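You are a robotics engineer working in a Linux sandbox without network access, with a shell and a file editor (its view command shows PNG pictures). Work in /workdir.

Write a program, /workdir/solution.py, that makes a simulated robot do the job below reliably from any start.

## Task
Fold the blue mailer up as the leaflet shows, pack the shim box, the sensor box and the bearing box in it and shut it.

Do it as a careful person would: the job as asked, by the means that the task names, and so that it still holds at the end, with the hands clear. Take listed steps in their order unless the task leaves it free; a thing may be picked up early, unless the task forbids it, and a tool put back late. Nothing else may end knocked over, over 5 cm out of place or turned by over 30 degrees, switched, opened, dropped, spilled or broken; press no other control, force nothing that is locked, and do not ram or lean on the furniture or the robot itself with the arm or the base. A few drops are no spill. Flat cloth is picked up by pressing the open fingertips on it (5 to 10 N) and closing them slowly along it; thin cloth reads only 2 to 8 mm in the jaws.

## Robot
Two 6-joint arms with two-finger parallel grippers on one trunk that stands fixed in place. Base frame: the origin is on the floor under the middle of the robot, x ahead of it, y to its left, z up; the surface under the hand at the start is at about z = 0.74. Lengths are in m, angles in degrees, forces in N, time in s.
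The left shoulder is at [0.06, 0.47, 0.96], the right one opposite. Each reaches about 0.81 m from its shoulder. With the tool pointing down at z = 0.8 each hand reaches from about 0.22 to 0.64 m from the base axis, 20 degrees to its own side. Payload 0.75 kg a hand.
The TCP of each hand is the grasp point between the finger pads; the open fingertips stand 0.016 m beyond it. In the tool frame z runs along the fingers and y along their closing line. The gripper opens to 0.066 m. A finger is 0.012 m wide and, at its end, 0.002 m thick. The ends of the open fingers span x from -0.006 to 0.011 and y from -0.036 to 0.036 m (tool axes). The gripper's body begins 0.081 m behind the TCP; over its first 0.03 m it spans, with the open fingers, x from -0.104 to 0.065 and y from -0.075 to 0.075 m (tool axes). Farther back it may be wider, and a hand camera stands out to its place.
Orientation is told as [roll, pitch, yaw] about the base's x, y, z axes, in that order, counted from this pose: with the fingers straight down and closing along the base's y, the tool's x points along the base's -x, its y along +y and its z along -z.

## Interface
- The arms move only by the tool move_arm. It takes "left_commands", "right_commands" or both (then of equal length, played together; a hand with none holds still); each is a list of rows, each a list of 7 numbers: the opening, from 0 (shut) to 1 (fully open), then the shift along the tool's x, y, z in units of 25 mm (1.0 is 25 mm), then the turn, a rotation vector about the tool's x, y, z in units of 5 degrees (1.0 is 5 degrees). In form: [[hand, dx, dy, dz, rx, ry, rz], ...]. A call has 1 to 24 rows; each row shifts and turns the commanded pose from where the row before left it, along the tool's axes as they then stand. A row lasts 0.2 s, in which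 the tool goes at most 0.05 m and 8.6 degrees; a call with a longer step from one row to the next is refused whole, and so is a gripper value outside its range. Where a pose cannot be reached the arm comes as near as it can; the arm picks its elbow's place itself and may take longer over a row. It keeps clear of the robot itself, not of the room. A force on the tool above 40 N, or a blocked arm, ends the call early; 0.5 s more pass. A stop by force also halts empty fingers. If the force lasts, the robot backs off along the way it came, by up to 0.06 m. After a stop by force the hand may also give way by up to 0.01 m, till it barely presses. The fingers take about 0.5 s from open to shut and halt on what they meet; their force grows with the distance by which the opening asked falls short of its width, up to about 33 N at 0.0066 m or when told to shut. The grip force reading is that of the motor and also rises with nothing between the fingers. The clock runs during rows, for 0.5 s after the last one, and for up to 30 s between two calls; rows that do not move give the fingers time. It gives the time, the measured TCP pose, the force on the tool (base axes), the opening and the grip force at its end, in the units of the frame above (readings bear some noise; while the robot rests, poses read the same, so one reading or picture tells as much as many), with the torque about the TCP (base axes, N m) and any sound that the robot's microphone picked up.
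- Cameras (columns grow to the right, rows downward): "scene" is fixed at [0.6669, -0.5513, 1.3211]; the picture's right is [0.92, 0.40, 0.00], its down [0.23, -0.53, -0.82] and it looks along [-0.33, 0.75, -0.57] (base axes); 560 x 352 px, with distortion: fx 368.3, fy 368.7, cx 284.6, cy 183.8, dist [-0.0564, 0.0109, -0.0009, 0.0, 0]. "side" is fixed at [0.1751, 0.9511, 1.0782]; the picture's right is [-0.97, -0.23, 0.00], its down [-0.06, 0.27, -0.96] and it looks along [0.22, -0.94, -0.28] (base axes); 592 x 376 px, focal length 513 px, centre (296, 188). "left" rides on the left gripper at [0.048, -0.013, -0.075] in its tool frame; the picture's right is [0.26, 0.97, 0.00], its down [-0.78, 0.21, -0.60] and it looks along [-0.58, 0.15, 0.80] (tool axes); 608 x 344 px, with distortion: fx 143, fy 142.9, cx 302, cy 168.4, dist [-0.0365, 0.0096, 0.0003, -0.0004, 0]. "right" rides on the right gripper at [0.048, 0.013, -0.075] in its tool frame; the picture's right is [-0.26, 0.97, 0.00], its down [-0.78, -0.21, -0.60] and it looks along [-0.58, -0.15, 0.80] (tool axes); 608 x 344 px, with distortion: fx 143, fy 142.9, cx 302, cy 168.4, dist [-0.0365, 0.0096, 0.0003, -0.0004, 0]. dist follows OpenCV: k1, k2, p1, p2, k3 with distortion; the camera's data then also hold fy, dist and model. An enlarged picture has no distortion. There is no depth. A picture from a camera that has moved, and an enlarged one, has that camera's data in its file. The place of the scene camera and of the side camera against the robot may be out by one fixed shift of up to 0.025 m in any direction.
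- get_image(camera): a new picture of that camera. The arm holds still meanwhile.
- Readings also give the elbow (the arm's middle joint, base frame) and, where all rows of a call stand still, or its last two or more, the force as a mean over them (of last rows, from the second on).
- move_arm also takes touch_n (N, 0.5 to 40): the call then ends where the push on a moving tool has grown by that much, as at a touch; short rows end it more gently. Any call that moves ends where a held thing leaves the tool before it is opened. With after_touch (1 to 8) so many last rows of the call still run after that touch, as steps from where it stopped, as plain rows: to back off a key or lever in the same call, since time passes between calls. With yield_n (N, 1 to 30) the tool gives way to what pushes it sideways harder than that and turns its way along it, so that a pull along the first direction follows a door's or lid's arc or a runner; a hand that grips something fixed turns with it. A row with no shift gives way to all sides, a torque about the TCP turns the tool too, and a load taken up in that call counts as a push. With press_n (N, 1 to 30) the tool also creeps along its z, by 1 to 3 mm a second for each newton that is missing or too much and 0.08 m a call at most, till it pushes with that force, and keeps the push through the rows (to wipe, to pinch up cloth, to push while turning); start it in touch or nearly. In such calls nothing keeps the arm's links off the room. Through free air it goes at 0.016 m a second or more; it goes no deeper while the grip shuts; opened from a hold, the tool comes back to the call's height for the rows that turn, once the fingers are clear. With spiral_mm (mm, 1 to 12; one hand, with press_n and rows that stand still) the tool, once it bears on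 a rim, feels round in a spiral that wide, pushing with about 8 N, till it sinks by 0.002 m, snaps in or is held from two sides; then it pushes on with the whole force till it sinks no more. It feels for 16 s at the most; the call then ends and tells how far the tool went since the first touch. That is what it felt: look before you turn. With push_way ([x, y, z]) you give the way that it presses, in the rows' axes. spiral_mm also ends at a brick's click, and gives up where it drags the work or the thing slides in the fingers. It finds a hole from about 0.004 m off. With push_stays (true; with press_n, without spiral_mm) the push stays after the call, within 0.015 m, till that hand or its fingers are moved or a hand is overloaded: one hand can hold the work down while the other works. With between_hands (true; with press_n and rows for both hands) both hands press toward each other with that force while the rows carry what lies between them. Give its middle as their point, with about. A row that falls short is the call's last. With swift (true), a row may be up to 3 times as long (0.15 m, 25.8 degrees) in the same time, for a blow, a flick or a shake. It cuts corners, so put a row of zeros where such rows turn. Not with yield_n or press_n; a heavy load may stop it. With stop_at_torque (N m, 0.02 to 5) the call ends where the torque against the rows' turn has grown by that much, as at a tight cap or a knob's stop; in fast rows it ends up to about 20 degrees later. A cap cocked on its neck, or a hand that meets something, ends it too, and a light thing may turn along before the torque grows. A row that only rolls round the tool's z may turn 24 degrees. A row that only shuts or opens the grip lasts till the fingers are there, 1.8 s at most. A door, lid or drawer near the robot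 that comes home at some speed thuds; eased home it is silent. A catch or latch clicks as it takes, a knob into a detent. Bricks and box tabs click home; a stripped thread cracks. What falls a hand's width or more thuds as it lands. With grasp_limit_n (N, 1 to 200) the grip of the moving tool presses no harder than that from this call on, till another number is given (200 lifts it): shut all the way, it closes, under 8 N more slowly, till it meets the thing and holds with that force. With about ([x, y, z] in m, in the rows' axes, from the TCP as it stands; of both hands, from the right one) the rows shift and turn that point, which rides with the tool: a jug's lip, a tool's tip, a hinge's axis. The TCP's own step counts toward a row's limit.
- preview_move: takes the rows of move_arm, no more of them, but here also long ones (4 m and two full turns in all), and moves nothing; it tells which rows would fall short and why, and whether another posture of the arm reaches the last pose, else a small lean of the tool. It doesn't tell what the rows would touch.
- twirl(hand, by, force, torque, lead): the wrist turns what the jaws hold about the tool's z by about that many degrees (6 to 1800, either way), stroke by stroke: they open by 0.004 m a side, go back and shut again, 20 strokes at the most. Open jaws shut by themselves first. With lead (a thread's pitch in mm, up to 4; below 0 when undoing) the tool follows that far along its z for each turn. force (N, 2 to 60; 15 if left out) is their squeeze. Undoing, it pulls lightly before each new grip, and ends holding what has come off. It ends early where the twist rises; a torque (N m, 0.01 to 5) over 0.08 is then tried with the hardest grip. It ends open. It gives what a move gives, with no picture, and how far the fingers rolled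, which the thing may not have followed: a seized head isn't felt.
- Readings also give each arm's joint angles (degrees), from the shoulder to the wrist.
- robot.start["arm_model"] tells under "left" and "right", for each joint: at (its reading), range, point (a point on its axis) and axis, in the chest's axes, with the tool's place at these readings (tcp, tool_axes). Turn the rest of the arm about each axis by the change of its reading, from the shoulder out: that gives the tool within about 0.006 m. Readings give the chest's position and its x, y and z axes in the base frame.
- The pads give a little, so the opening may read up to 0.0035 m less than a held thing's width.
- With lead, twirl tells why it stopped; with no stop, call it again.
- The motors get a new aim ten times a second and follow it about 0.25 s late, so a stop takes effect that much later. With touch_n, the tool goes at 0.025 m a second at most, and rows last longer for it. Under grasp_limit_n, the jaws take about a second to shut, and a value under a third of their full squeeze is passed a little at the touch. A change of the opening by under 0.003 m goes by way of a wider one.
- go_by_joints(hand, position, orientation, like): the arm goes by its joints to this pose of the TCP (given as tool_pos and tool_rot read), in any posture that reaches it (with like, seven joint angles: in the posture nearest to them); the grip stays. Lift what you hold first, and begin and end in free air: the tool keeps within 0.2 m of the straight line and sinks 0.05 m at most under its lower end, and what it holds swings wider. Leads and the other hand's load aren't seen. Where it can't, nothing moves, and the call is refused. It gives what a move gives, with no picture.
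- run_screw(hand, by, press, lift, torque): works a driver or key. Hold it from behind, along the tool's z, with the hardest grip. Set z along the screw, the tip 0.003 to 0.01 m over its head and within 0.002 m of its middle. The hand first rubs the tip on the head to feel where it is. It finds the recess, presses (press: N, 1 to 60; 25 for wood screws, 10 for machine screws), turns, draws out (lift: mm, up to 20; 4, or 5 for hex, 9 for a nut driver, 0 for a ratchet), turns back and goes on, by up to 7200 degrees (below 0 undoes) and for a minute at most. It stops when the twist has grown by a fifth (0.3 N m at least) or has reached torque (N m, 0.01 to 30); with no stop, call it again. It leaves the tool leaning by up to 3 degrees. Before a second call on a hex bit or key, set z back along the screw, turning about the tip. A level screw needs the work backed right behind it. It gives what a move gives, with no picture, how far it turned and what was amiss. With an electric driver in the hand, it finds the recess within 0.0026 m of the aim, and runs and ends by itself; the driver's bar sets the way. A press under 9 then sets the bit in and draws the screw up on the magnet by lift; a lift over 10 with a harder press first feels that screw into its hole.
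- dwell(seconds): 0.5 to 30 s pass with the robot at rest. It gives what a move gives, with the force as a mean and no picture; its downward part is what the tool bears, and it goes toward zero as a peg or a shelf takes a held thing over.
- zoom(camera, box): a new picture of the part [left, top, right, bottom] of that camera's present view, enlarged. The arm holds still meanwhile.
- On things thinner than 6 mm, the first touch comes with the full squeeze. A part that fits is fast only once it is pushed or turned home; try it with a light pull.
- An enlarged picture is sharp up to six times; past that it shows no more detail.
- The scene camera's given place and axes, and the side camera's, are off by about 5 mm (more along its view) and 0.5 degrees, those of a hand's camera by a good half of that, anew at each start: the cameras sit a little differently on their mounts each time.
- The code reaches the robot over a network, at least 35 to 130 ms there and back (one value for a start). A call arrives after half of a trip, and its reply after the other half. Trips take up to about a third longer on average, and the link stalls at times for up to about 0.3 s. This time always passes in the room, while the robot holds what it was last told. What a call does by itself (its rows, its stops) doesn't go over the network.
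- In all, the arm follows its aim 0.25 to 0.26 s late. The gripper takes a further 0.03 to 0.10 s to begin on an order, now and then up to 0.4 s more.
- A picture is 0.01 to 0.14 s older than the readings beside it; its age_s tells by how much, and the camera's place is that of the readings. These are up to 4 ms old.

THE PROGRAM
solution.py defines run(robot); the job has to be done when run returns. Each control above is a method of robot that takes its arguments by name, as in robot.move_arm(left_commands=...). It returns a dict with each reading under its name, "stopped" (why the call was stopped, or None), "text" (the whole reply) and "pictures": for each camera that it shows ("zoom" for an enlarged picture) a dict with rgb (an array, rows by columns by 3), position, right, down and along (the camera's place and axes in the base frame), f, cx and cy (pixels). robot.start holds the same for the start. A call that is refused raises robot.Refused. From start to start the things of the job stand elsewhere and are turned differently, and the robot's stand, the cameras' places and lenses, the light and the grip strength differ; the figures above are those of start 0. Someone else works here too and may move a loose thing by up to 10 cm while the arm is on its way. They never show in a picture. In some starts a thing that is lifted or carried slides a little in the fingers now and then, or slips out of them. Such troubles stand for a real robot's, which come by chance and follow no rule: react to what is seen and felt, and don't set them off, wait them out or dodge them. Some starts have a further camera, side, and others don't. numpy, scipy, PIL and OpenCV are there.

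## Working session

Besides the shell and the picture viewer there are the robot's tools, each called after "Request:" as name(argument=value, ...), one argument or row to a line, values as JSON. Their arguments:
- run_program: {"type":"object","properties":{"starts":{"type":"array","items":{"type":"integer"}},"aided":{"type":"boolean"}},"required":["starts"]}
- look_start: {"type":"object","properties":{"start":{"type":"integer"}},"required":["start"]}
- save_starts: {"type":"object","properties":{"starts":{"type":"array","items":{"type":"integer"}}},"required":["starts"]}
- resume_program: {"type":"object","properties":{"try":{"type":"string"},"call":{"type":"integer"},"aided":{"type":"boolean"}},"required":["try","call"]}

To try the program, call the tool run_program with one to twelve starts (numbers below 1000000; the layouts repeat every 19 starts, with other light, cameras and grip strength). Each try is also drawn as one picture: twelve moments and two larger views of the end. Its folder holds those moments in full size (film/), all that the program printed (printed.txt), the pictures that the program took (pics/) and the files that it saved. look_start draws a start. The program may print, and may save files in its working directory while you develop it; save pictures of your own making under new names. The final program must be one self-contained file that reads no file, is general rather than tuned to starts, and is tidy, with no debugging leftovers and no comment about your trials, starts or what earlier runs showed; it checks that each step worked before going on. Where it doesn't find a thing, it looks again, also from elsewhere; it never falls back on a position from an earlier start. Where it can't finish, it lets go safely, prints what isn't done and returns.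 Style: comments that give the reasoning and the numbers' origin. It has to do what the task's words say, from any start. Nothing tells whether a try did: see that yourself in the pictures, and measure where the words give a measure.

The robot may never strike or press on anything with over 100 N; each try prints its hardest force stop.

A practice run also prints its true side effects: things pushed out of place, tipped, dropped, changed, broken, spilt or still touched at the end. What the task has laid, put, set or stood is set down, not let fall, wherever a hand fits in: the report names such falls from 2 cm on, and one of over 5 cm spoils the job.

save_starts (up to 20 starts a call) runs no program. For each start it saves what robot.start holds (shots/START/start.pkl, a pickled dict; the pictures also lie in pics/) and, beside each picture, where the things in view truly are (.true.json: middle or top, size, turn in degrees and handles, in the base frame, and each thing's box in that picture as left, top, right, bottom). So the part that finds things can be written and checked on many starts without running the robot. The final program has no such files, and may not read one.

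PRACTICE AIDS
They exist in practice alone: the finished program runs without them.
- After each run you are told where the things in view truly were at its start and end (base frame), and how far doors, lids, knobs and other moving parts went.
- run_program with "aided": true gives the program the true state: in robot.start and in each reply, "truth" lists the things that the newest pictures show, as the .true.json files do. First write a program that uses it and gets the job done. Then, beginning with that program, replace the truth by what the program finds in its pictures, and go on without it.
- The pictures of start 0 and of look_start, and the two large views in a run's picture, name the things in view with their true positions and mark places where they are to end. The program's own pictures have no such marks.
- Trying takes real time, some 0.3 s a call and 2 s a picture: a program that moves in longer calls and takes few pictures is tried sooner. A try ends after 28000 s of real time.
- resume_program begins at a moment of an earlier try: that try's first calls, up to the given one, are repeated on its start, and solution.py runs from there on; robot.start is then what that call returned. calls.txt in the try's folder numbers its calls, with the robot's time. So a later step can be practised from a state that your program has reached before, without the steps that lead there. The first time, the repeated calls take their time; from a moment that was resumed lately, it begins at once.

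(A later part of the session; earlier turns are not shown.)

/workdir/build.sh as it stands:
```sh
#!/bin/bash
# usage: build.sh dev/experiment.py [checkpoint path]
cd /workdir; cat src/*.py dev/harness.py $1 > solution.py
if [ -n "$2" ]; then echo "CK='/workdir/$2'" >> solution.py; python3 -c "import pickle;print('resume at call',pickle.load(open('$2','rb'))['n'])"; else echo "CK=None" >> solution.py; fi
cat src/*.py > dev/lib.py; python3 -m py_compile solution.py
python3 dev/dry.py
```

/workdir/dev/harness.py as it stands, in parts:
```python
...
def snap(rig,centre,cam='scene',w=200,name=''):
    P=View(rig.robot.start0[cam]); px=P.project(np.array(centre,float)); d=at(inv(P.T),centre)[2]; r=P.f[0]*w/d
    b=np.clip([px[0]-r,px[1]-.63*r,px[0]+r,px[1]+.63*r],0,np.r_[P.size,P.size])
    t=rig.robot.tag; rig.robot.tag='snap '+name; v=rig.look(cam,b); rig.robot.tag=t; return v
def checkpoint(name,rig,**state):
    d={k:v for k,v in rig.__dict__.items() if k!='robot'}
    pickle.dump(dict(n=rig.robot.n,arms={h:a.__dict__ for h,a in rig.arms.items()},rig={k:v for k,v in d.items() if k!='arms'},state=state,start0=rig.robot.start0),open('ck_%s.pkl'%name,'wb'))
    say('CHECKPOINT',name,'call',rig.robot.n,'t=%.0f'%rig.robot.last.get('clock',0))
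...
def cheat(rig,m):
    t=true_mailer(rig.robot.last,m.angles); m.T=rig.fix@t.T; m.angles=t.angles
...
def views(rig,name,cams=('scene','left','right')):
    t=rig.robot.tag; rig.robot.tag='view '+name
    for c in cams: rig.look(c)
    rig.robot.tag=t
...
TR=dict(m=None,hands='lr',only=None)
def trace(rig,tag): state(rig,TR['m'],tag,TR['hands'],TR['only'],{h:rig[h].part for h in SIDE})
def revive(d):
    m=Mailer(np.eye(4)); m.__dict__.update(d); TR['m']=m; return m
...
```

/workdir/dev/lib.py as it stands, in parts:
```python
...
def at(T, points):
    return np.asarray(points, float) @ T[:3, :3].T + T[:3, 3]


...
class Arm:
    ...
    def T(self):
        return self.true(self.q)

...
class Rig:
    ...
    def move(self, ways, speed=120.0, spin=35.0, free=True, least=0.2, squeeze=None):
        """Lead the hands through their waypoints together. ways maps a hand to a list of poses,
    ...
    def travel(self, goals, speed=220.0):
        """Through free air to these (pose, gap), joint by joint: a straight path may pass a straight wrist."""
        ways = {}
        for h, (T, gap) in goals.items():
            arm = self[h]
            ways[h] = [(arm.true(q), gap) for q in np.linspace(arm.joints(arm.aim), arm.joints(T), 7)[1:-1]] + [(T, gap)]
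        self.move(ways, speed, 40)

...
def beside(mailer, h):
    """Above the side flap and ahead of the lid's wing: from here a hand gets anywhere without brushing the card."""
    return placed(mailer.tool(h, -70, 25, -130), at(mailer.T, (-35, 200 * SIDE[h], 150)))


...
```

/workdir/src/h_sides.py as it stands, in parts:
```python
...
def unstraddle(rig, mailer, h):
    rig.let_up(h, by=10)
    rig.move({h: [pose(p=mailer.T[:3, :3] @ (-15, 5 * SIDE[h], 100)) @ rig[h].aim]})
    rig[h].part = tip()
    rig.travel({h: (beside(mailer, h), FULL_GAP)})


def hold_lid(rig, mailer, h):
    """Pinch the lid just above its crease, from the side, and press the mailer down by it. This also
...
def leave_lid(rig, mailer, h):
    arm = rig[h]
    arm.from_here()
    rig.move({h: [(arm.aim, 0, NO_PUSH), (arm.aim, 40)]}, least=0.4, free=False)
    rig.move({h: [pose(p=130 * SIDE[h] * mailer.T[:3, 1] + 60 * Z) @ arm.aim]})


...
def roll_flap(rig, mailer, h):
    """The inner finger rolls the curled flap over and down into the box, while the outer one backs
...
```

```bash
cd /workdir; cat src/e_fold.py src/f_walls.py src/g_ears.py src/h_sides.py
```

```text
# ---------------------------------------------------------------- ways of working the card

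def shift_blank(rig, mailer, goal, spots):
    """Slide the mailer to goal under a fingertip of each hand: the pads grip the card far better
    than the table does, so the hands' readings also tell where it has got to. Of the spots, given
    for the left half, each hand takes the one nearest to x = 340, well within reach and off the trunk."""
    poses = {h: placed(tilted(-80 * s, 18, -20 * s),
                       min((at(mailer.T, (x, s * y, CARD + 0.7)) for x, y in spots), key=lambda p: abs(p[0] - 340)))
             for h, s in SIDE.items()}
    rig.move({h: [(pose(p=50 * Z) @ poses[h], 0)] for h in SIDE}, 200, 50)
    rig.hold(poses, 5)
    before = np.array([at(inv(mailer.T) @ rig[h].T, tip()) for h in SIDE])
    # The table's drag (friction about 0.5) is given to the joints too, or the fingers would dig in.
    way = np.array([at(blend(mailer.T, goal, t), before) for t in np.linspace(0, 1, 6)])
    rig.move({h: [(placed(poses[h][:3, :3], b), 0, 3 * (b - a) / (np.linalg.norm(b - a) + 1) - 5 * Z)
                  for a, b in zip(way[:-1, k], way[1:, k])] for k, h in enumerate(SIDE)}, 40)
    after = np.array([at(rig[h].T, tip()) for h in SIDE])
    yaw = np.degrees(np.diff([np.arctan2(*(p[0] - p[1])[1::-1]) for p in (before, after)]))[0]
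    mailer.T = on_table(*(after.mean(0) - rot(yaw * Z) @ before.mean(0))[:2], yaw)
    rig.let_up(*SIDE, by=50)


def lift_edge(rig, h, edge, length, tilt, angle, seconds, newtons):
    """Raise a flat flap by its cut edge and keep it up till its crease has taken a set; tells whether
    it stayed up. edge is a frame at the foot of the edge, with x outward. One fingertip lands on the
    table just outside, closes on the edge with a limited force, and rises with it by friction. The
    other finger either stands on the card behind the crease (tilt None) or hovers over the flap."""
    arm, clear, axis = rig[h], 3.0, edge[:3, 1]
    lean = np.degrees(2.8 / FULL_GAP) if tilt is None else tilt
    R = max((edge[:3, :3] @ rot(lean * Y) @ rot(yaw * Z) @ DOWN for yaw in (90, -90)),
            key=lambda R: -abs(inverse(h, placed(R, edge[:3, 3]))[5]))
    finger = np.sign(R[:, 1] @ edge[:3, 0])

    def to(z):
        return placed(R, at(edge, (clear, 0, z)), tip(finger, FULL_GAP))
    rig.move({h: [(to(35), FULL_GAP)]}, 200, 50)
    rig.move({h: [to(8)]}, 60)
    rig.settle(h, within=1.5)
    rig.move({h: [to(-2)]}, 15, free=False)
    arm.from_here()
    T, shut = arm.T, FULL_GAP - 14
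    if tilt is None:
        arm.part, arm.drag, arm.push = tip(-finger, FULL_GAP), np.zeros(6), -10 * Z
        pivot = at(T, arm.part)
        T = pose(p=-clear / 2 * edge[:3, 0]) @ T
        rig.move({h: [(turn_about(pivot, 0.5 * axis) @ T, shut)] + [turn_about(pivot, 0.5 * axis) @ T] * 4},
                 free=False, squeeze=newtons)
        way = [turn_about(pivot, -a * length / (FULL_GAP - clear) * axis) @ T for a in np.linspace(0, angle, 9)[1:]]
    else:
        shut = FULL_GAP - 22
        rig.move({h: [(T, shut)] + [T] * 6}, free=False, squeeze=newtons)
        way = [turn_about(at(edge, (-length, 0, CARD / 2)), -a * axis) @ T for a in np.linspace(0, angle, 9)[1:]]
    try:
        rig.move({h: way}, 20, 10, free=False)
        if arm.gap > shut + 2:
            rig.wait(seconds)
    except GiveUp:
        pass
    held = arm.gap > shut + 2
    arm.from_here()
    arm.part, arm.push = tip(), NO_PUSH
    rig.move({h: [(arm.aim, FULL_GAP), pose(p=15 * Z + 6 * edge[:3, 0]) @ arm.aim]}, 60, free=False, least=0.4)
    return held


# ---------------------------------------------------------------- front and back wall

SET = 0.58      # a crease that is held bent for 12 s keeps this share of the angle


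def lean_on(rig, h, steps, newtons=0.0, speed=30):
    """Lead a fingertip through steps of (pose, gap, normal) against a springy flap. The arm is softer
    than the crease, so the push along the normal is raised by what the last step fell short."""
    arm = rig[h]
    for T, gap, normal in steps:
        arm.part = arm.part * (1, 0, 1) + np.sign(arm.part) * Y * gap / 2
        rig.move({h: [(T, gap, newtons * normal)]}, speed, 20, free=False)
        short = normal @ (at(arm.aim, arm.part) - at(arm.T, arm.part))
        newtons = float(np.clip(newtons + 0.7 * short / arm.give(normal), 0, 12))
        trace(rig, "lean F%.1f" % newtons)
    return newtons


def along(table, x):
    """The table's other columns, interpolated at x in its first."""
    table = np.array(table, float)
    return [np.interp(x, table[:, 0], column) for column in table.T[1:]]


# The left hand as a fork, one finger behind the wall's left end and the ear between the fingers:
# wall angle, then the tool's direction, tilt, roll and opening that keep it off the table and the lid.
FORK = {"back wall": [(0, -90, 60, 0, 66), (12, -90, 65, 5, 66), (25, -95, 72, 20, 66), (40, -100, 75, 35, 66),
                      (60, -100, 76, 55, 66), (80, -96, 74, 75, 66), (98, -95, 71, 92, 66), (112, -95, 67, 92, 66),
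                      (134, -95, 65, 93, 66), (144, -99, 59, 100, 66), (160, -95, 52, 102, 66)],
        "front wall": [(0, -90, 60, 0, 66), (12, -90, 64, -5, 66), (25, -85, 68, -20, 66), (40, -80, 70, -35, 66),
                       (60, -80, 67, -55, 66), (80, -84, 63, -75, 66), (98, -85, 61, -90, 66), (112, -85, 59, -90, 56),
                       (126, -82, 56, -90, 46), (140, -80, 52, -90, 36), (160, -80, 46, -90, 30)]}


def fork(mailer, wall, angle, y=82, z=0, r=57):
    """Pose, opening and push direction of the fork with its fingertip r up the wall's outer face."""
    toward, tilt, roll, gap = along(FORK[wall], angle)
    frame = mailer.frame(wall, {wall: angle})
    point = at(frame, (np.sign(PANELS[wall][1][0]) * (56.5 + r), y, z))
    # Past upright the push turns downward, so that the table's friction alone can hold the mailer.
    way = mailer.frame(wall, {wall: np.interp(angle, (0, 80, 104, 130, 160), (0, 80, 136, 168, 173))})[:3, 2]
    return placed(mailer.tool("left", toward, tilt, toward + 90, roll), point, tip(1, gap)), gap, way


def hold_floor(rig, mailer, h, spot, lean, newtons=16):
    T = placed(mailer.tool(h, *lean), at(mailer.T, (*spot, CARD + 1.5)))
    rig.travel({h: (pose(p=40 * Z) @ T, 0)})
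    rig.hold({h: T}, newtons)


def fork_under(rig, mailer, wall, spot, lean):
    """Slide a finger under the raised left ear and on under the flat wall."""
    arm, end = rig["left"], np.sign(PANELS[wall][1][0])
    arm.part = tip(1, FULL_GAP)

    def to(y, tilt, z):
        return placed(mailer.tool("left", -90, tilt, 0), at(mailer.T, (104 * end, y, z)), arm.part)
    rig.move({"left": [to(155, 30, 25), to(152, 60, 10), to(150, 60, 3)]}, 80)
    rig.settle("left")
    hold_floor(rig, mailer, "right", spot, lean, 14)
    rig.move({"left": [fork(mailer, wall, 0, 125, 3, 52)[0],
                       (fork(mailer, wall, 0, 88, 3, 52)[0], FULL_GAP, -1.5 * mailer.T[:3, 1])]}, 30, free=False)


def fork_in(rig, mailer, wall):
    angle = mailer.angles[wall] - 7
    rig["left"].part = tip(1, FULL_GAP)
    out, gap, _ = fork(mailer, wall, angle, y=175)
    rig.travel({"left": (pose(p=50 * Z) @ out, gap)})
    rig.move({"left": [out, fork(mailer, wall, angle)[0]]}, 80)


def fork_out(rig, mailer, wall, held):
    """Let the wall spring back from where it was held, and draw the fork out sideways."""
    mailer.angles[wall] = SET * held
    T, gap, way = fork(mailer, wall, (held + 2 * SET * held) / 3)
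    rig.move({"left": [(T, gap, way), (*fork(mailer, wall, SET * held)[:2], NO_PUSH)]}, 40, 20, free=False)
    out = fork(mailer, wall, SET * held - 7, y=175)[0]
    rig.move({"left": [fork(mailer, wall, SET * held - 7)[0], out, pose(p=70 * Z) @ out]}, 100)
    rig["left"].part = tip()


def drag(rig, mailer, h, shift):
    """The hand that holds the floor down slides the mailer along."""
    arm = rig[h]
    arm.from_here()
    start = arm.aim
    rig.move({h: [(pose(p=0.1 * shift) @ start, 0, 6 * unit(shift) - 12 * Z), pose(p=shift) @ start]}, 35, free=False)
    mailer.T = pose(p=(at(arm.T, tip()) - at(start, tip())) * (1, 1, 0)) @ mailer.T


def overbend(rig, mailer, wall, spot, lean, angle):
    """Bend a raised wall far over the floor, so that it springs back to upright."""
    arm, helper, end = rig["left"], rig["right"], np.sign(PANELS[wall][1][0])
    hold_floor(rig, mailer, "right", spot, lean, 22)
    grip, y, r = helper.T, 82, 62
    fork_in(rig, mailer, wall)
    lean_on(rig, "left", [fork(mailer, wall, a, r=r) for a in
                          np.r_[np.arange(mailer.angles[wall] + 8, 94, 12), 100]])

    def press(a, newtons):
        T, gap, way = fork(mailer, wall, a, y, r=r)
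        arm.part = tip(1, gap)
        return T, gap, newtons * way

    def felt():
        """The wall's angle and the fingertip's place on it; the tip's corner stands 3 mm proud."""
        x, y, z = at(inv(mailer.T @ pose(p=(56.5 * end, 0, CARD / 2))) @ arm.T, arm.part)
        return np.degrees(np.arctan2(z, x * end) + 3 / np.hypot(x, z)), y, np.hypot(x, z)
    newtons = 6.0
    for a in (110, 122, 134, 143) + (angle,) * 5:
        rig.move({"left": [press(a - 2, newtons)]}, 15, 10, free=False)
        rig.wait(1.5)
        mailer.T, grip = pose(p=(at(helper.T, tip()) - at(grip, tip())) * (1, 1, 0)) @ mailer.T, helper.T
        trace(rig, "F%.1f felt %.0f" % (newtons, felt()[0]))
        newtons = float(np.clip(newtons + 0.5 * (a - felt()[0]) + 2.5 * (a < angle), 5, 22))
    held = felt()[0]
    snap(rig, at(mailer.T, (0, 0, 70)), "scene", 260)
    rig.move({"left": [press(135, 6), press(122, 3)]}, 45, 30, free=False)
    fork_out(rig, mailer, wall, held)
    rig.let_up("right")


# ---------------------------------------------------------------- the ears

def beside(mailer, h):
    """Above the side flap and ahead of the lid's wing: from here a hand gets anywhere without brushing the card."""
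    return placed(mailer.tool(h, -70, 25, -130), at(mailer.T, (-35, 200 * SIDE[h], 150)))


def enter_floor(rig, mailer, h, x, y, tilt, newtons=22):
    """Come in between the raised walls and hold the floor down, y toward the hand's own side."""
    R = mailer.tool(h, 0, tilt, -180)
    T = placed(R, at(mailer.T, (x, y * SIDE[h], CARD + 1.5)))
    rig.travel({h: (placed(R, at(mailer.T, (-15, y * SIDE[h], 120))), 0)})
    rig.move({h: [pose(p=mailer.T[:3, :3] @ (-4, 0, 40)) @ T]})
    rig.hold({h: T}, newtons)


def leave_floor(rig, mailer, h):
    rig.let_up(h, by=10)
    y = at(inv(mailer.T) @ rig[h].aim, tip())[1]
    rig.move({h: [placed(mailer.tool(h, 0, 14, -180), at(mailer.T, (-22, y, 120)))]})
    rig.travel({h: (beside(mailer, h), 0)})


def fold_ear(rig, mailer, h, wall):
    """The open hand comes from the side. Its inner finger sweeps the ear round; then the jaws pinch
    ear and wall together, so that the ear is overbent and the wall is put upright at the same time."""
    arm, s, end = rig[h], SIDE[h], np.sign(PANELS[wall][1][0])
    R = mailer.tool(h, -88, 66, 2, 88) if end > 0 else mailer.tool(h, -88, 52, 2, -88)
    inner = np.sign(-end * R[:, 1] @ mailer.T[:3, 0])
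    ear = "%s %s ear" % (h, wall.split()[0])

    def step(angle, pinch, radius=36.0):
        frame = mailer.frame(ear, {ear: angle, wall: 91 if pinch else 86})
        point = at(frame, (end * (56.5 + 40), s * (90 + radius), -1))
        gap = radius * sind(angle) + 5 if pinch else FULL_GAP
        newtons = max(0, angle) / 40
        push = newtons * (-s * sind(angle) * mailer.T[:3, 1] if pinch else frame[:3, 2])
        return placed(R, point, tip(inner, gap)), gap, push
    start = step(-28, False, 44)[0]
    rig.travel({h: (pose(p=60 * s * mailer.T[:3, 1] + 70 * Z) @ start, FULL_GAP)})
    rig.move({h: [pose(p=30 * s * mailer.T[:3, 1]) @ start, start]}, 100)
    arm.part = tip(inner, FULL_GAP)
    for a, r in ((0, 44), (25, 42), (50, 39), (75, 36), (100, 36)):
        rig.move({h: [step(a, False, r)]}, 30, free=False)
        trace(rig, "sweep %d" % a)
    arm.part = tip()
    for a in (118, 140, 160, 175):
        rig.move({h: [step(a, True)]}, 25, free=False, least=0.6, squeeze=200)
        trace(rig, "pinch %d gap %.0f" % (a, arm.gap))
    rig.wait(7)
    trace(rig, "held gap %.0f" % arm.gap)
    snap(rig, at(mailer.T, (0, 60 * s, 50)), "scene", 170)
    rig.move({h: [step(a, True)[:2] + (NO_PUSH,) for a in (150, 125, 105, 90)]}, 30, free=False, least=0.6)
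    trace(rig, "released")
    mailer.angles[ear] = 95
    out = pose(p=75 * s * mailer.T[:3, 1]) @ arm.aim
    rig.move({h: [out, pose(p=40 * s * mailer.T[:3, 1] + 60 * Z) @ out]}, 100)


# ---------------------------------------------------------------- the double side walls

def on_flap(mailer, h, wall, curl, r):
    """A point on the inner wall's outer face, r from its crease, and that face's inward normal, with
    the outer wall at the angle wall and the two creases at the wall's top bent by curl in all."""
    top = np.interp(curl, (0, 40, 105, 180), (0, 20, 80, 90))
    frame = mailer.frame(h + " inner wall", {h + " outer wall": wall, h + " wall top": top, h + " inner wall": curl - top})
    return at(frame, (0, SIDE[h] * (173.1 + r), 0)), frame[:3, 2]


def straddle(rig, mailer, h):
    """Hold the floor down with the inner finger, the outer one beyond the side wall: so the gripper's
    rail is out of the way of the inner wall that the other hand rolls over."""
    arm, s = rig[h], SIDE[h]
    R, arm.part = mailer.T[:3, :3] @ rot(5 * s * X) @ tilted(0, 12, 180), tip(s, FULL_GAP)
    rig.travel({h: (placed(R, at(mailer.T, (-12, 58 * s, 120)), arm.part), FULL_GAP)})
    T = placed(R, at(mailer.T, (0, 61 * s, CARD + 1.5)), arm.part)
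    rig.move({h: [pose(p=40 * Z) @ T]})
    rig.hold({h: T}, 22)


def unstraddle(rig, mailer, h):
    rig.let_up(h, by=10)
    rig.move({h: [pose(p=mailer.T[:3, :3] @ (-15, 5 * SIDE[h], 100)) @ rig[h].aim]})
    rig[h].part = tip()
    rig.travel({h: (beside(mailer, h), FULL_GAP)})


def hold_lid(rig, mailer, h):
    """Pinch the lid just above its crease, from the side, and press the mailer down by it. This also
    keeps the back wall at 88 degrees: leaning out, it would lift its ears into the side wall's top."""
    arm, s = rig[h], SIDE[h]

    def to(wall):
        lid = mailer.frame("lid", {"back wall": wall})
        return placed(lid[:3, :3] @ rot(90 * Y) @ tilted(-90 * s, 68, 0) @ rot(90 * s * Z), at(lid, (129.5 + 14, s * 68, CARD / 2)))
    wall, out = mailer.angles["back wall"], s * mailer.T[:3, 1]
    rig.travel({h: (pose(p=130 * out + 60 * Z) @ to(wall), FULL_GAP)})
    rig.move({h: [pose(p=20 * out + 10 * Z) @ to(wall), (to(wall), 30)]}, 80)
    rig.move({h: [(to(88), 12)]}, 30)
    rig.settle(h)
    rig.move({h: [(arm.aim, 0)] * 2}, free=False, squeeze=200)
    arm.drag = np.zeros(6)
    rig.move({h: [(arm.aim, 0, -20 * Z - mailer.T[:3, 0])] * 2}, least=0.4)
    mailer.angles["back wall"] = 88


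def leave_lid(rig, mailer, h):
    arm = rig[h]
    arm.from_here()
    rig.move({h: [(arm.aim, 0, NO_PUSH), (arm.aim, 40)]}, least=0.4, free=False)
    rig.move({h: [pose(p=130 * SIDE[h] * mailer.T[:3, 1] + 60 * Z) @ arm.aim]})


def catch_flap(rig, mailer, h):
    """Raise the flat side flap by its end. The outer fingertip lands on the table just beyond the cut
    edge, closes on it and rises with it by friction; the flap is kept up till it has taken a set."""
    arm, s, gap = rig[h], SIDE[h], FULL_GAP - 18
    out = s * mailer.T[:3, 1]

    def to(z):
        return placed(mailer.tool(h, -90, 12, 0), at(mailer.T, (0, s * 247.5, z)), tip(s, FULL_GAP))
    rig.travel({h: (to(35), FULL_GAP)})
    rig.move({h: [to(8)]}, 60)
    rig.settle(h, within=1.5)
    rig.move({h: [to(-1.5)]}, 15, free=False)
    arm.from_here()
    T, arm.part, arm.drag = arm.T, tip(s, gap), np.zeros(6)
    rig.move({h: [(T, FULL_GAP, -6 * Z), (T, gap, -6 * Z - 4 * out), T, T, T]}, free=False, squeeze=200)
    rig.move({h: [(pose(p=79 * (sind(a) * Z - (1 - cosd(a)) * out)) @ T, gap, -4 * out) for a in range(4, 45, 4)]},
             25, free=False)
    trace(rig, "up")
    rig.wait(5)
    trace(rig, "held")
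    arm.from_here()
    arm.part, arm.push = tip(), NO_PUSH
    rig.move({h: [(pose(p=15 * out) @ arm.aim, FULL_GAP), pose(p=35 * out + 15 * Z) @ arm.aim]}, 60, free=False, least=0.4)


def curl_flap(rig, mailer, h):
    """One finger scoops under the flap's raised end and keeps the flap curled up till its three
    creases have taken a set."""
    arm, s = rig[h], SIDE[h]
    out, arm.part = s * mailer.T[:3, 1], tip(s, FULL_GAP)

    def to(y, tilt, z):
        return placed(mailer.tool(h, -90, tilt, 0), at(mailer.T, (0, s * y, z)), arm.part)

    def scoop(wall, curl, r, tilt=60, gap=FULL_GAP, newtons=0):
        point, normal = on_flap(mailer, h, wall, curl, r)
        swing, arm.part = max(0, wall - 20) / 4, tip(s, gap)
        return placed(mailer.tool(h, swing - 90, tilt, swing), point, arm.part), gap, newtons * normal
    rig.move({h: [(to(262, 35, 35), FULL_GAP), to(258, 60, 12), to(255, 60, 4)]}, 80)
    rig.settle(h)
    rig.move({h: [to(224, 60, 4)]}, 30, free=False)
    for step in ((8, 18, 54), (18, 24, 54, 60, 66, 0.5), (34, 30, 52, 60, 66, 1), (52, 32, 50, 60, 60, 1.5),
                 (70, 34, 48, 60, 45, 2), (86, 40, 46, 58, 25, 2.5), (90, 60, 46, 55, 5, 3), (90, 78, 46, 52, 0, 4)):
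        rig.move({h: [scoop(*step)]}, 40, 25, free=False)
    trace(rig, "scoop %s" % (step,))
    rig.wait(6)
    trace(rig, "held")
    rig.move({h: [scoop(80, 54, 46, 55, 0, 1.5), scoop(60, 46, 48, 55, 0), scoop(36, 34, 52, 55, 0)]}, 60, free=False)
    rig.move({h: [pose(p=50 * out) @ arm.aim, pose(p=70 * out + 60 * Z) @ arm.aim]}, 100)
    arm.part = tip()


def roll_flap(rig, mailer, h):
    """The inner finger rolls the curled flap over and down into the box, while the outer one backs
    the outer wall; then the jaws close on the double wall, and the tabs click into the floor."""
    arm, s = rig[h], SIDE[h]

    def step(wall, curl, r, tilt, newtons):
        point, normal = on_flap(mailer, h, wall, curl, r)
        # The hand leans away from the lid, to keep its camera off the wing.
        R = mailer.T[:3, :3] @ rot(-s * tilt * X) @ tilted(0, 10, -170 * s)
        gap = np.clip((94.7 - s * at(inv(mailer.T), point)[1]) / cosd(tilt) / cosd(10), 0, FULL_GAP) if wall > 85 else FULL_GAP
        arm.part = tip(s, gap)
        return placed(R, point, arm.part), gap, newtons * normal
    start = step(20, 25, 42, 15, 0)[0]
    rig.travel({h: (pose(p=70 * Z) @ start, FULL_GAP)})
    rig.move({h: [step(30, 35, 45, 18, 0)]}, 80)
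    for row in ((50, 46, 42, 20, 0), (62, 62, 40, 22, 1), (78, 76, 38, 22, 2), (89, 90, 36, 22, 2.5),
                (90, 110, 37, 18, 3), (90, 130, 40, 12, 3), (90, 150, 45, 6, 2), (90, 168, 50, 2, 1), (90, 180, 55, -1, 0)):
        rig.move({h: [step(*row)]}, 30, free=False, squeeze=200)
        trace(rig, "roll %s gap %.0f" % (row, arm.gap))
    rig.move({h: [(arm.aim, 0)] * 3}, free=False, squeeze=200)
    trace(rig, "pinch gap %.0f" % arm.gap)
    for d in (3, 6):
        rig.move({h: [(arm.aim, 0, -2.5 * d * Z)] * 2}, free=False)
        trace(rig, "down gap %.0f" % arm.gap)
    snap(rig, at(mailer.T, (0, 60 * s, 50)), "scene", 170)
    rig.wait(3)
    arm.from_here()
    arm.part = tip()
    rig.move({h: [(arm.aim, 26, NO_PUSH)] * 3}, free=False)
    trace(rig, "open")
    rig.move({h: [pose(p=65 * Z) @ arm.aim]}, 60)
```

```bash
cd /workdir; cat dev/harness.py dev/x17.py dev/x19.py dev/x20.py dev/x21.py; cat src/b_camera.py
```

```text
# ================= development only =================
import pickle, os, sys, time
np.set_printoptions(precision=1,suppress=True,linewidth=200)
class Spy:
    def __init__(s,robot,n=0):
        s.robot=robot; s.start=robot.start; s.Refused=robot.Refused; s.n=n; s.log=[]; s.last=robot.start; s.rig=None; s.tag=''
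    def __getattr__(s,name):
        f=getattr(s.robot,name)
        def call(**k):
            r=f(**k); s.n+=1
            if 'clock' in r: s.last=r
            elif 'truth' in r: s.last=dict(s.last,truth=r['truth'])
            e=dict(n=s.n,name=name,k=k,r=dict(r),tag=s.tag)
            if s.rig: e['arms']={h:dict(a.__dict__) for h,a in s.rig.arms.items()}; e['scene_fix']=s.rig.scene_fix; e['fix']=getattr(s.rig,'fix',np.eye(4))
            s.log.append(e)
            for line in r.get('text','').split('\n'):
                if 'clock' in r and not line.startswith(('left_','right_','chest','clock')) and 'joints allow' not in line: say('   [%d] TEXT'%s.n,line[:300])
            return r
        return call
_out=None
def say(*a):
    global _out
    if _out is None: _out=open('out.txt','w')
    print(*a,file=_out,flush=True)
SHORT={'front wall':'F','back wall':'B','lid':'lid','tuck flap':'tuck'}
for _s in ('left','right'):
    for _k,_v in (('front ear','fe'),('back ear','be'),('outer wall','out'),('wall top','top'),('inner wall','in'),('lid wing','wing')): SHORT[_s+' '+_k]=_s[0].upper()+_v
def truth(rig,only=None):
    tr={t['name']:t for t in rig.robot.last.get('truth',[])}; o=[]
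    if 'blue mailer' in tr: m=tr['blue mailer']; o.append('M(%d,%d,%d y%d t%s)'%(*(1000*np.array(m['centre'])-[0,0,741]),wrap(m['yaw']+90),m['tilt']))
    for k,v in SHORT.items():
        t=tr.get('blue mailer '+k)
        if t and (only is None and abs(t['now'])>0.6 or only and v in only.split()): o.append('%s=%d'%(v,round(t['now'])))
    return ' '.join(o)
def snap(rig,centre,cam='scene',w=200,name=''):
    P=View(rig.robot.start0[cam]); px=P.project(np.array(centre,float)); d=at(inv(P.T),centre)[2]; r=P.f[0]*w/d
    b=np.clip([px[0]-r,px[1]-.63*r,px[0]+r,px[1]+.63*r],0,np.r_[P.size,P.size])
    t=rig.robot.tag; rig.robot.tag='snap '+name; v=rig.look(cam,b); rig.robot.tag=t; return v
def checkpoint(name,rig,**state):
    d={k:v for k,v in rig.__dict__.items() if k!='robot'}
    pickle.dump(dict(n=rig.robot.n,arms={h:a.__dict__ for h,a in rig.arms.items()},rig={k:v for k,v in d.items() if k!='arms'},state=state,start0=rig.robot.start0),open('ck_%s.pkl'%name,'wb'))
    say('CHECKPOINT',name,'call',rig.robot.n,'t=%.0f'%rig.robot.last.get('clock',0))
def begin(robot,ck=None):
    spy=Spy(robot)
    if ck is None:
        rig=Rig(spy); spy.start0={k:v for k,v in robot.start['pictures'].items()}; state={}
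    else:
        c=pickle.load(open(ck,'rb')); rig=Rig.__new__(Rig); rig.__dict__.update(c['rig']); rig.robot=spy; rig.arms={}
        for h,d in c['arms'].items(): a=Arm.__new__(Arm); a.part=tip(); a.__dict__.update(d); rig.arms[h]=a
        spy.n=c['n']; spy.start0=c['start0']; state=c['state']
    spy.rig=rig
    return rig,state
def run(robot):
    rig,state=begin(robot,CK)
    try: experiment(rig,**state)
    except Exception:
        import traceback; say(traceback.format_exc()[-1200:])
    pickle.dump(rig.robot.log,open('log.pkl','wb'))
def now(rig,short):
    n='blue mailer '+{v:k for k,v in SHORT.items()}[short]
    t={t['name']:t for t in rig.robot.last['truth']}.get(n); return t['now'] if t else np.nan
PIV={'back wall':(56.5,0),'front wall':(-56.5,0),'lid':(129.5,0),'tuck flap':(239.3,0)}
for _h,_s in SIDE.items():
    for _k,_v in (('front ear',(-93.8,90)),('back ear',(93.8,90)),('outer wall',(0,93.2)),('wall top',(0,166.2)),('inner wall',(0,173.1)),('lid wing',(182.9,82.2))): PIV[_h+' '+_k]=(_v[0],_v[1]*_s)
def true_mailer(reply,angles=None):
    tr={t['name']:t for t in reply['truth']}; m=tr['blue mailer']; M=Mailer(np.eye(4))
    if angles: M.angles.update(angles)
    seen={k:tr['blue mailer '+k] for k in PIV if 'blue mailer '+k in tr}
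    for k,t in seen.items(): M.angles[k]=t['now']
    def known(k): return k=='floor' or k in seen and known(PANELS[k][0])
    A=[vec(0,0,1)]+[at(M.frame(PANELS[k][0]),(*PIV[k],1.5)) for k in seen if known(PANELS[k][0])]
    Bp=[m['centre']]+[t['pivot'] for k,t in seen.items() if known(PANELS[k][0])]; A=np.array(A); Bp=1000*np.array(Bp)
    f=lambda x:np.r_[(at(on_table(*x),A)-Bp)[:,:2].ravel(),wrap(x[2]-m['yaw']-90)]
    M.T=on_table(*least_squares(f,[*Bp[0,:2],m['yaw']+90]).x); M.seen=list(seen); return M
def true_place(rig): return true_mailer(rig.robot.last).T
def cheat(rig,m):
    t=true_mailer(rig.robot.last,m.angles); m.T=rig.fix@t.T; m.angles=t.angles
def state(rig,m,tag,hands='lr',only=None,parts={}):
    s=tag+' t%.0f'%rig.robot.last['clock']; I=inv(rig.fix@true_place(rig)) if any(t['name']=='blue mailer' for t in rig.robot.last.get('truth',[])) else inv(m.T)
    for h in SIDE:
        if h[0] in hands:
            a=rig[h]; p=parts.get(h,tip()); s+=' %s%s e%s'%(h[0],np.round(at(I@a.T,p)).astype(int),np.round(at(I@a.aim,p)-at(I@a.T,p)).astype(int))
    say(' '.join(s.split()).replace('[ ','['),truth(rig,only))
def views(rig,name,cams=('scene','left','right')):
    t=rig.robot.tag; rig.robot.tag='view '+name
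    for c in cams: rig.look(c)
    rig.robot.tag=t
def preview(rig,ways):
    k={}
    for h,Ts in ways.items():
        c=rig[h].command; rows=[]
        for T in Ts:
            q=rig[h].joints(T); T=forward(h,q+rig[h].lead(q)); rows.append([1.0]+(apart(c,T)/vec(25,25,25,5,5,5)).tolist()); c=T
        k[h+'_commands']=rows
    return rig.robot.preview_move(**k)
TR=dict(m=None,hands='lr',only=None)
def trace(rig,tag): state(rig,TR['m'],tag,TR['hands'],TR['only'],{h:rig[h].part for h in SIDE})
def revive(d):
    m=Mailer(np.eye(4)); m.__dict__.update(d); TR['m']=m; return m
DRY=False
def first_pass(rig,m,W,spot,lean):
    h='left'; end=np.sign(PANELS[W][1][0])
    rig.travel({h:(placed(m.tool(h,-90,10,0),at(m.T,(92*end,170,130))),66)})
    for attempt in range(4):
        ok=lift_edge(rig,h,m.T@pose(rot(90*Z),(92*end,142.5,0)),52.5,None,24,5,5.5); trace(rig,'lifted %d'%ok); cheat(rig,m)
        if ok: break
    else: raise GiveUp('lift')
    fork_under(rig,m,W,spot,lean); trace(rig,'in')
    lean_on(rig,h,[fork(m,W,t) for t in (12,25,40,52,64,76,82)]); rig.wait(8); trace(rig,'up')
    fork_out(rig,m,W,84)
    drag(rig,m,'right',on_table(400,5,0)[:3,3]-m.T[:3,3]); rig.let_up('right'); cheat(rig,m); trace(rig,'free')
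def experiment(rig,m):
    m=revive(m); h='left'
    rig.travel({'right':(placed(m.tool('right',-45,24,-178),at(m.T,(-20,-150,140))),0)})
    first_pass(rig,m,'front wall',(15,-40),(-45,24,-178))
    checkpoint('f50',rig,m=m.__dict__)
    rig.travel({'right':(placed(m.tool('right',-90,30,-130),at(m.T,(10,-130,90))),0)})
    overbend(rig,m,'front wall',(28,-81),(-90,49,-88),149); cheat(rig,m); trace(rig,'free')
    checkpoint('f90',rig,m=m.__dict__)
    snap(rig,at(m.T,(0,0,70)),'scene',260)
def experiment(rig,m):
    m=revive(m)
    for h in SIDE:
        o=OTHER[h]; s=SIDE[h]; N=h[0].upper(); TR['only']='F B %sfe %sbe'%(N,N); TR['hands']=h[0]
        rig.travel({o:(placed(m.tool(o,0,16,-180),at(m.T,(-15,-10*s,120))),0)})
        T=placed(m.tool(o,0,16,-180),at(m.T,(0,-10*s,4.5))); rig.move({o:[pose(p=m.T[:3,:3]@vec(-4,0,40))@T]}); rig.hold({o:T},14); cheat(rig,m)
        if s>0: drag(rig,m,o,on_table(405,0,0)[:3,3]-m.T[:3,3])
        rig[o].from_here(); rig.move({o:[(rig[o].aim,0,-22*Z)]},free=False); cheat(rig,m)
        p=at(rig[o].aim,tip())
        for lean in np.arange(18,36,2):
            rig.move({o:[placed(m.tool(o,0,lean,-180),p)]},free=False); state(rig,m,'lean %d true %.1f F=%.1f'%(lean,np.degrees(np.arccos(-rig[o].T[2,2])),now(rig,'F')),o[0],'x')
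            if now(rig,'F')<m.angles['front wall']-1: break
        rig.move({o:[placed(m.tool(o,0,lean-2,-180),p)]},free=False)
        for W in ('front wall',):
            fold_ear(rig,m,h,W); cheat(rig,m); trace(rig,'done')
        rig.travel({h:(beside(m,h),0)})
        rig.move({o:[placed(m.tool(o,0,14,-180),p)]},free=False)
        rig.let_up(o,by=10); rig.move({o:[placed(m.tool(o,0,14,-180),at(m.T,(-22,-10*s,120)))]}); rig.travel({o:(beside(m,o),0)}); cheat(rig,m); TR['only']='F B Lfe Lbe Rfe Rbe lid'; trace(rig,'side')
        checkpoint('ears_'+h,rig,m=m.__dict__)
def angles(rig,m,h):
    views(rig,'x',('scene',h)); cheat(rig,m); return [m.angles[h+' '+k] for k in ('outer wall','wall top','inner wall')]
def experiment(rig,m):
    m=revive(m)
    for h in SIDE:
        o=OTHER[h]; s=SIDE[h]; N=h[0].upper(); TR['only']='F B lid'; TR['hands']=o[0]
        hold_lid(rig,m,o); cheat(rig,m); trace(rig,'holding'); TR['only']='B %sout %stop %sin'%(N,N,N); TR['hands']=h[0]
        for k in range(4):
            catch_flap(rig,m,h); a=angles(rig,m,h); trace(rig,'caught')
            if 2*a[0]+a[1]+a[2]>5 or DRY: break
        else: return
        curl_flap(rig,m,h); a=angles(rig,m,h); trace(rig,'curled')
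        checkpoint('curled_'+h,rig,m=m.__dict__)
        TR['only']='F B %sfe %sbe %sout %stop %sin'%(N,N,N,N,N)
        roll_flap(rig,m,h); cheat(rig,m); trace(rig,'rolled')
        rig.travel({h:(beside(m,h),0)}); leave_lid(rig,m,o); rig.travel({o:(beside(m,o),0)}); snap(rig,at(m.T,(0,60*s,50)),'scene',170); a=angles(rig,m,h); trace(rig,'end')
        checkpoint('side_'+h,rig,m=m.__dict__)
        if a[2]<75 and not DRY: return
def tipsnap(rig,h,tag):
    a=rig[h]; v=View(rig.robot.start0[h]); p=v.project(a.part,a.mount); rig.robot.tag='snap '+tag
    rig.look(h,[p[0]-45,p[1]-28,p[0]+45,p[1]+28]); rig.robot.tag=''
    I=inv(rig.fix@true_place(rig)); say(tag,rig.robot.n,np.round(at(I@a.T,a.part),1),'F',a.force,truth(rig,'Lout Ltop Lin'))
def experiment(rig,m):
    m=mailer=revive(m); h='left'; straddle(rig,m,'right'); cheat(rig,m); checkpoint('straddle',rig,m=m.__dict__)
    arm, s, gap = rig[h], SIDE[h], FULL_GAP - 18
    out = s * mailer.T[:3, 1]
    def to(z): return placed(mailer.tool(h, -90, 12, 0), at(mailer.T, (0, s * 248.5, z)), tip(s, FULL_GAP))
    for k in range(2):
        rig.travel({h: (to(35), FULL_GAP)}); rig.move({h: [to(8)]}, 60); rig.settle(h, within=1.5)
        rig.move({h: [to(-1.5)]}, 15, free=False); arm.part=tip(s,66); tipsnap(rig,h,'landed')
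        arm.from_here(); T, arm.part, arm.drag = arm.T, tip(s, gap), np.zeros(6)
        rig.move({h: [(T, FULL_GAP, -6 * Z), (T, gap, -6 * Z - 4 * out), T, T, T]}, free=False, squeeze=200); tipsnap(rig,h,'pinched')
        rig.move({h: [(T, gap, - 4 * out)]*2}, free=False); tipsnap(rig,h,'unloaded')
        for z in (1,2.5,5):
            rig.move({h: [(pose(p=z*Z)@T, gap, - 4 * out)]*2}, free=False); tipsnap(rig,h,'z%.1f'%z)
        arm.from_here(); arm.push=NO_PUSH; rig.move({h:[(pose(p=15*out+10*Z)@arm.aim,66)]})

# ---------------------------------------------------------------- cameras

def mount(h):
    """The hand camera's nominal pose in the tool frame (mean of the camera data against the tool pose)."""
    along = unit((-0.577, 0.1528 * SIDE[h], 0.8024))
    right = unit(np.cross(along, Z))
    right *= np.sign(right[1])
    return pose(np.array([right, np.cross(along, right), along]).T, (48, -12.7 * SIDE[h], -74.5))


class View:
    """A picture with its lens and the camera's pose T (x right, y down, z along the view)."""

    def __init__(self, picture):
        self.rgb = np.asarray(picture["rgb"])
        self.f = vec(picture["f"], picture.get("fy", picture["f"]))
        self.centre = vec(picture["cx"], picture["cy"])
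        self.dist = np.asarray(picture.get("dist", np.zeros(5)), float)
        axes = np.array([picture["right"], picture["down"], picture["along"]], float).T
        self.T = pose(rot(rotvec(axes)), 1000 * np.asarray(picture["position"], float))
        self.size = vec(*self.rgb.shape[1::-1])

    def project(self, points, T=None):
        d = at(inv(self.T if T is None else T), points)
        x, y = [d[..., k] / np.maximum(d[..., 2], 1) for k in (0, 1)]
        k1, k2, p1, p2, k3 = self.dist
        r = np.minimum(x * x + y * y, 9)
        bent = np.stack([x * k + 2 * p1 * x * y + p2 * (r + 2 * x * x),
                         y * k + p1 * (r + 2 * y * y) + 2 * p2 * x * y], -1)
        return self.centre + self.f * bent

    def within(self, px, margin=3):
        return ((px > margin) & (px < self.size - 1 - margin)).all(-1)

    def sample(self, px):
        """Red, green and blue at these pixels."""
        return [map_coordinates(self.rgb[..., c], [px[..., 1], px[..., 0]], np.float32, order=1, mode="nearest")
                for c in range(3)]

    def across(self, points, tangents, outward, T=None):
        """Pixels of points on edges, with the edges' outward normals in the picture."""
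        px = self.project(points, T)
        d = self.project(points + 0.1 * tangents, T) - px
        n = np.c_[-d[:, 1], d[:, 0]] / (np.linalg.norm(d, axis=1)[:, None] + 1e-12)
        out = self.project(points + 0.1 * outward, T) - px
        return px, n * np.sign((out * n).sum(1))[:, None]

    def from_above(self, grid):
        """The colours that the picture shows at a grid of points; black where they are out of view."""
        px = self.project(grid).astype(np.float32)
        px[at(inv(self.T), grid)[..., 2] < 20] = -9
        return cv2.remap(self.rgb, px[..., 0], px[..., 1], cv2.INTER_LINEAR).astype(np.float32)


def steepest(level, allowed, steps, reach, least):
    """Offset of the strongest rise along each profile, to a fraction of a pixel, and whether there is one."""
    rise = np.zeros_like(level)
    rise[:, 2:-2] = level[:, 4:] - level[:, :-4]
    score = np.where(allowed, rise, 0) * np.exp(-0.8 * (steps / reach) ** 2)
    rows = np.arange(len(level))[:, None]
    best = np.clip(score.argmax(1), 4, len(steps) - 5)[:, None]
    near = best + np.arange(-3, 4)
    weight = np.maximum(rise[rows, near] - 0.4 * rise[rows, best], 0)
    return (weight * steps[near]).sum(1) / (weight.sum(1) + 1e-9), score[rows, best][:, 0] > least


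def refine(errors, x, spread, scale, rounds=4):
    """Robust Gauss-Newton fit of x (prior: zero, give or take spread); returns x and its information."""
    for _ in range(rounds):
        r = errors(x)
        J = np.array([(errors(x + 1e-3 * e) - r) / 1e-3 for e in np.eye(len(x))]).T
        weight = (1 + (r / scale) ** 2) ** -1.5 / (2 * scale) ** 2
        info = J.T @ (J * weight[:, None]) + np.diag(spread ** -2.0)
        x = x - np.linalg.solve(info, J.T @ (weight * r) + x / spread ** 2)
    return x, info


# Corners of the +y fingertip when shut, triangulated from hand pictures at several openings:
# the two ends of the chisel edge, the outer corner, and points up the outer and the far inner edge.
FINGER = np.array([[8, 0.1, 16], [-1.4, 0, 15.7], [8.1, 2.4, 16], [15.7, 17.1, -20], [-14.1, 3.5, -20]])


def finger_edges(gap):
    rows = [np.array([FINGER[a] + t * (FINGER[b] - FINGER[a]) + Y * gap / 2, unit(FINGER[b] - FINGER[a]), out])
            * (1, side, 1)
            for side in (1, -1)
            for a, b, count, out in ((0, 1, 4, (0, -1, 1)), (2, 3, 10, (1, 1, 1)), (1, 4, 10, (-1, -1, 1)))
            for t in (np.arange(count) + 0.7) / (count + 0.4)]
    return np.array(rows).transpose(1, 0, 2)


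def find_mount(h, views, gap):
    """The camera's true pose in the tool frame, from the outline of the open black fingers."""
    points, tangents, outward = finger_edges(gap)
    x = np.zeros(6)
    for reach in (10, 6, 3, 2):
        found = []
        for view in views:
            px, n = view.across(points, tangents, outward, mount(h) @ nudge(x))
            steps = np.arange(-reach - 3, reach + 3.1, 0.5)
            level = np.max(view.sample(px[:, None] + steps[:, None] * n[:, None]), axis=0)
            allowed = np.zeros(level.shape, bool)
            allowed[:, 6:-6] = (level[:, :-12] < 0.6 * level[:, 12:]) & (level[:, 12:] > 80)
            offset, ok = steepest(level, allowed, steps, 2 * reach, 15)
            found.append((points[ok], (px + offset[:, None] * n)[ok], n[ok]))
        P, seen, n = map(np.concatenate, zip(*found))
        x, _ = refine(lambda x: ((views[0].project(P, mount(h) @ nudge(x)) - seen) * n).sum(1),
                      x, vec(3, 3, 5, 0.2, 0.2, 0.2), max(0.4, reach / 4))
    return mount(h) @ nudge(x)
```

```bash
cd /workdir; python3 - <<'E'
import re
s=open('src/h_sides.py').read()
s=s.replace("rig.move({h: [(arm.aim, 0, -20 * Z - mailer.T[:3, 0])] * 2}, least=0.4)","rig.move({h: [(arm.aim, 0, -5 * Z)] * 2}, least=0.4)")
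open('src/h_sides.py','w').write(s)
E
cat > dev/x22.py <<'E'
def experiment(rig,m):
    m=revive(m); h='left'; o='right'; s=1; N='L'
    TR['only']='F B lid Lout Ltop Lin'; TR['hands']='r'
    unstraddle(rig,m,o); cheat(rig,m); trace(rig,'un')
    hold_lid(rig,m,o); cheat(rig,m); trace(rig,'holding'); TR['hands']='l'
    checkpoint('lidheld',rig,m=m.__dict__)
    TR['only']='F B %sfe %sbe %sout %stop %sin'%(N,N,N,N,N)
    roll_flap(rig,m,h); cheat(rig,m); trace(rig,'rolled')
    rig.travel({h:(beside(m,h),0)}); leave_lid(rig,m,o); rig.travel({o:(beside(m,o),0)}); snap(rig,at(m.T,(0,60*s,50)),'scene',170); views(rig,'x',('scene',h)); trace(rig,'end')
    checkpoint('side_'+h,rig,m=m.__dict__)
E
./build.sh dev/x22.py runs/052_start1/ck_curled_left.pkl
```

```text
resume at call 386
dry: 50 s hold_lid:945 r rail/Rwing -4; hold_lid:949 r f-1/Rwing -15,rail/Rwing -4,f-1/lid 3; roll_flap:1042 l f+1/Lbe -0,f+1/Lfe 4
```

Request:
resume_program(
  try="052_start1",
  call=386,
  aided=true,
)

```text
start 1: the program ran to its end; ended at 768 s after 36 calls; force stops 0; side effects: none; picture: runs/057_start1/film.png
truly, at the start (base frame, m): blue mailer middle [0.298, -0.024, 0.741], turned -61.0 degrees; shim box middle [0.337, 0.45, 0.748], turned 135.0 degrees; blue mailer inside top [0.301, -0.022, 0.743], turned -61.0 degrees; sensor box middle [0.496, 0.313, 0.748], turned 99.0 degrees; bearing box middle [0.226, -0.379, 0.748], turned 143.0 degrees; blue mailer left lid wing middle [0.407, 0.16, 0.741], turned to 0.0 degrees (shut 90.0, open 0.0); blue mailer left back ear middle [0.323, 0.121, 0.741], turned to 0.0 degrees (shut 90.0, open 0.0); blue mailer right outer wall middle [0.36, -0.138, 0.741], turned to -0.0 degrees (shut 90.0,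 open 0.0); blue mailer right wall top middle [0.379, -0.173, 0.741], turned to 0.0 degrees (shut 90.0, open 0.0); blue mailer right front ear middle [0.272, -0.169, 0.741], turned to -0.0 degrees (shut 90.0, open 0.0); blue mailer right back ear middle [0.433, -0.081, 0.741], turned to 0.0 degrees (shut 90.0, open 0.0); blue mailer left inner wall middle [0.198, 0.16, 0.741], turned to 0.0 degrees (shut 90.0, open 0.0); blue mailer right inner wall middle [0.398, -0.207, 0.741], turned to 0.0 degrees (shut 90.0, open 0.0); blue mailer front wall middle [0.216, -0.068, 0.741], turned to -0.0 degrees (shut 90.0, open 0.0); blue mailer left wall top middle [0.216, 0.125, 0.741], turned to 0.0 degrees (shut 90.0, open 0.0); blue mailer back wall middle [0.379, 0.021, 0.741], turned to -0.0 degrees (shut 90.0, open 0.0)
truly, at the end (base frame, m): blue mailer middle [0.391, 0.005, 0.741], turned -93.0 degrees; shim box middle [0.337, 0.45, 0.748], turned 135.0 degrees; blue mailer inside top [0.395, 0.005, 0.743], turned -93.0 degrees; sensor box middle [0.496, 0.313, 0.748], turned 99.0 degrees; bearing box middle [0.226, -0.379, 0.748], turned 143.0 degrees; blue mailer left wall top middle [0.398, 0.143, 0.802], turned to 42.9 degrees (shut 90.0, open 0.0); blue mailer left inner wall middle [0.396, 0.11, 0.818], turned to 65.0 degrees (shut 90.0, open 0.0); blue mailer right lid wing middle [0.471, -0.108, 0.866], turned to 0.5 degrees (shut 90.0, open 0.0); blue mailer left lid wing middle [0.481, 0.11, 0.865], turned to 0.7 degrees (shut 90.0, open 0.0); blue mailer right inner wall middle [0.381, -0.204, 0.742], turned to -0.1 degrees (shut 90.0, open 0.0); blue mailer left outer wall middle [0.397, 0.121, 0.77], turned to 51.5 degrees (shut 90.0, open 0.0); blue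 mailer right wall top middle [0.383, -0.165, 0.742], turned to 0.4 degrees (shut 90.0, open 0.0); blue mailer left front ear middle [0.362, 0.097, 0.778], turned to 89.4 degrees (shut 90.0, open 0.0); blue mailer right front ear middle [0.353, -0.078, 0.778], turned to 102.3 degrees (shut 90.0, open 0.0); blue mailer right outer wall middle [0.385, -0.125, 0.742], turned to 0.3 degrees (shut 90.0, open 0.0); blue mailer left back ear middle [0.433, 0.094, 0.78], turned to 89.0 degrees (shut 90.0, open 0.0)
truly, parts that move: blue mailer left lid wing turns from 90 (shut) to 0 (open) degrees: 0 at the start, 0 to 0.7 on the way, 0.7 at the end; blue mailer left back ear turns from 90 (shut) to 0 (open) degrees: 0 at the start, 0 to 102.7 on the way, 89 at the end; blue mailer right outer wall turns from 90 (shut) to 0 (open) degrees: -0 at the start, -0 to 0.4 on the way, 0.3 at the end; blue mailer right wall top turns from 90 (shut) to 0 (open) degrees: 0 at the start, 0 to 0.4 on the way, 0.4 at the end; blue mailer right front ear turns from 90 (shut) to 0 (open) degrees: -0 at the start, -0 to 102.4 on the way, 102.3 at the end; blue mailer right back ear turns from 90 (shut) to 0 (open) degrees: 0 at the start, 0 to 102.5 on the way, 102.5 at the end; blue mailer left inner wall turns from 90 (shut) to 0 (open) degrees: 0 at the start, 0 to 110.8 on the way, 65 at the end; blue mailer right inner wall turns from 90 (shut) to 0 (open) degrees: 0 at the start, -0.1 to 0 on the way, -0.1 at the end
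```

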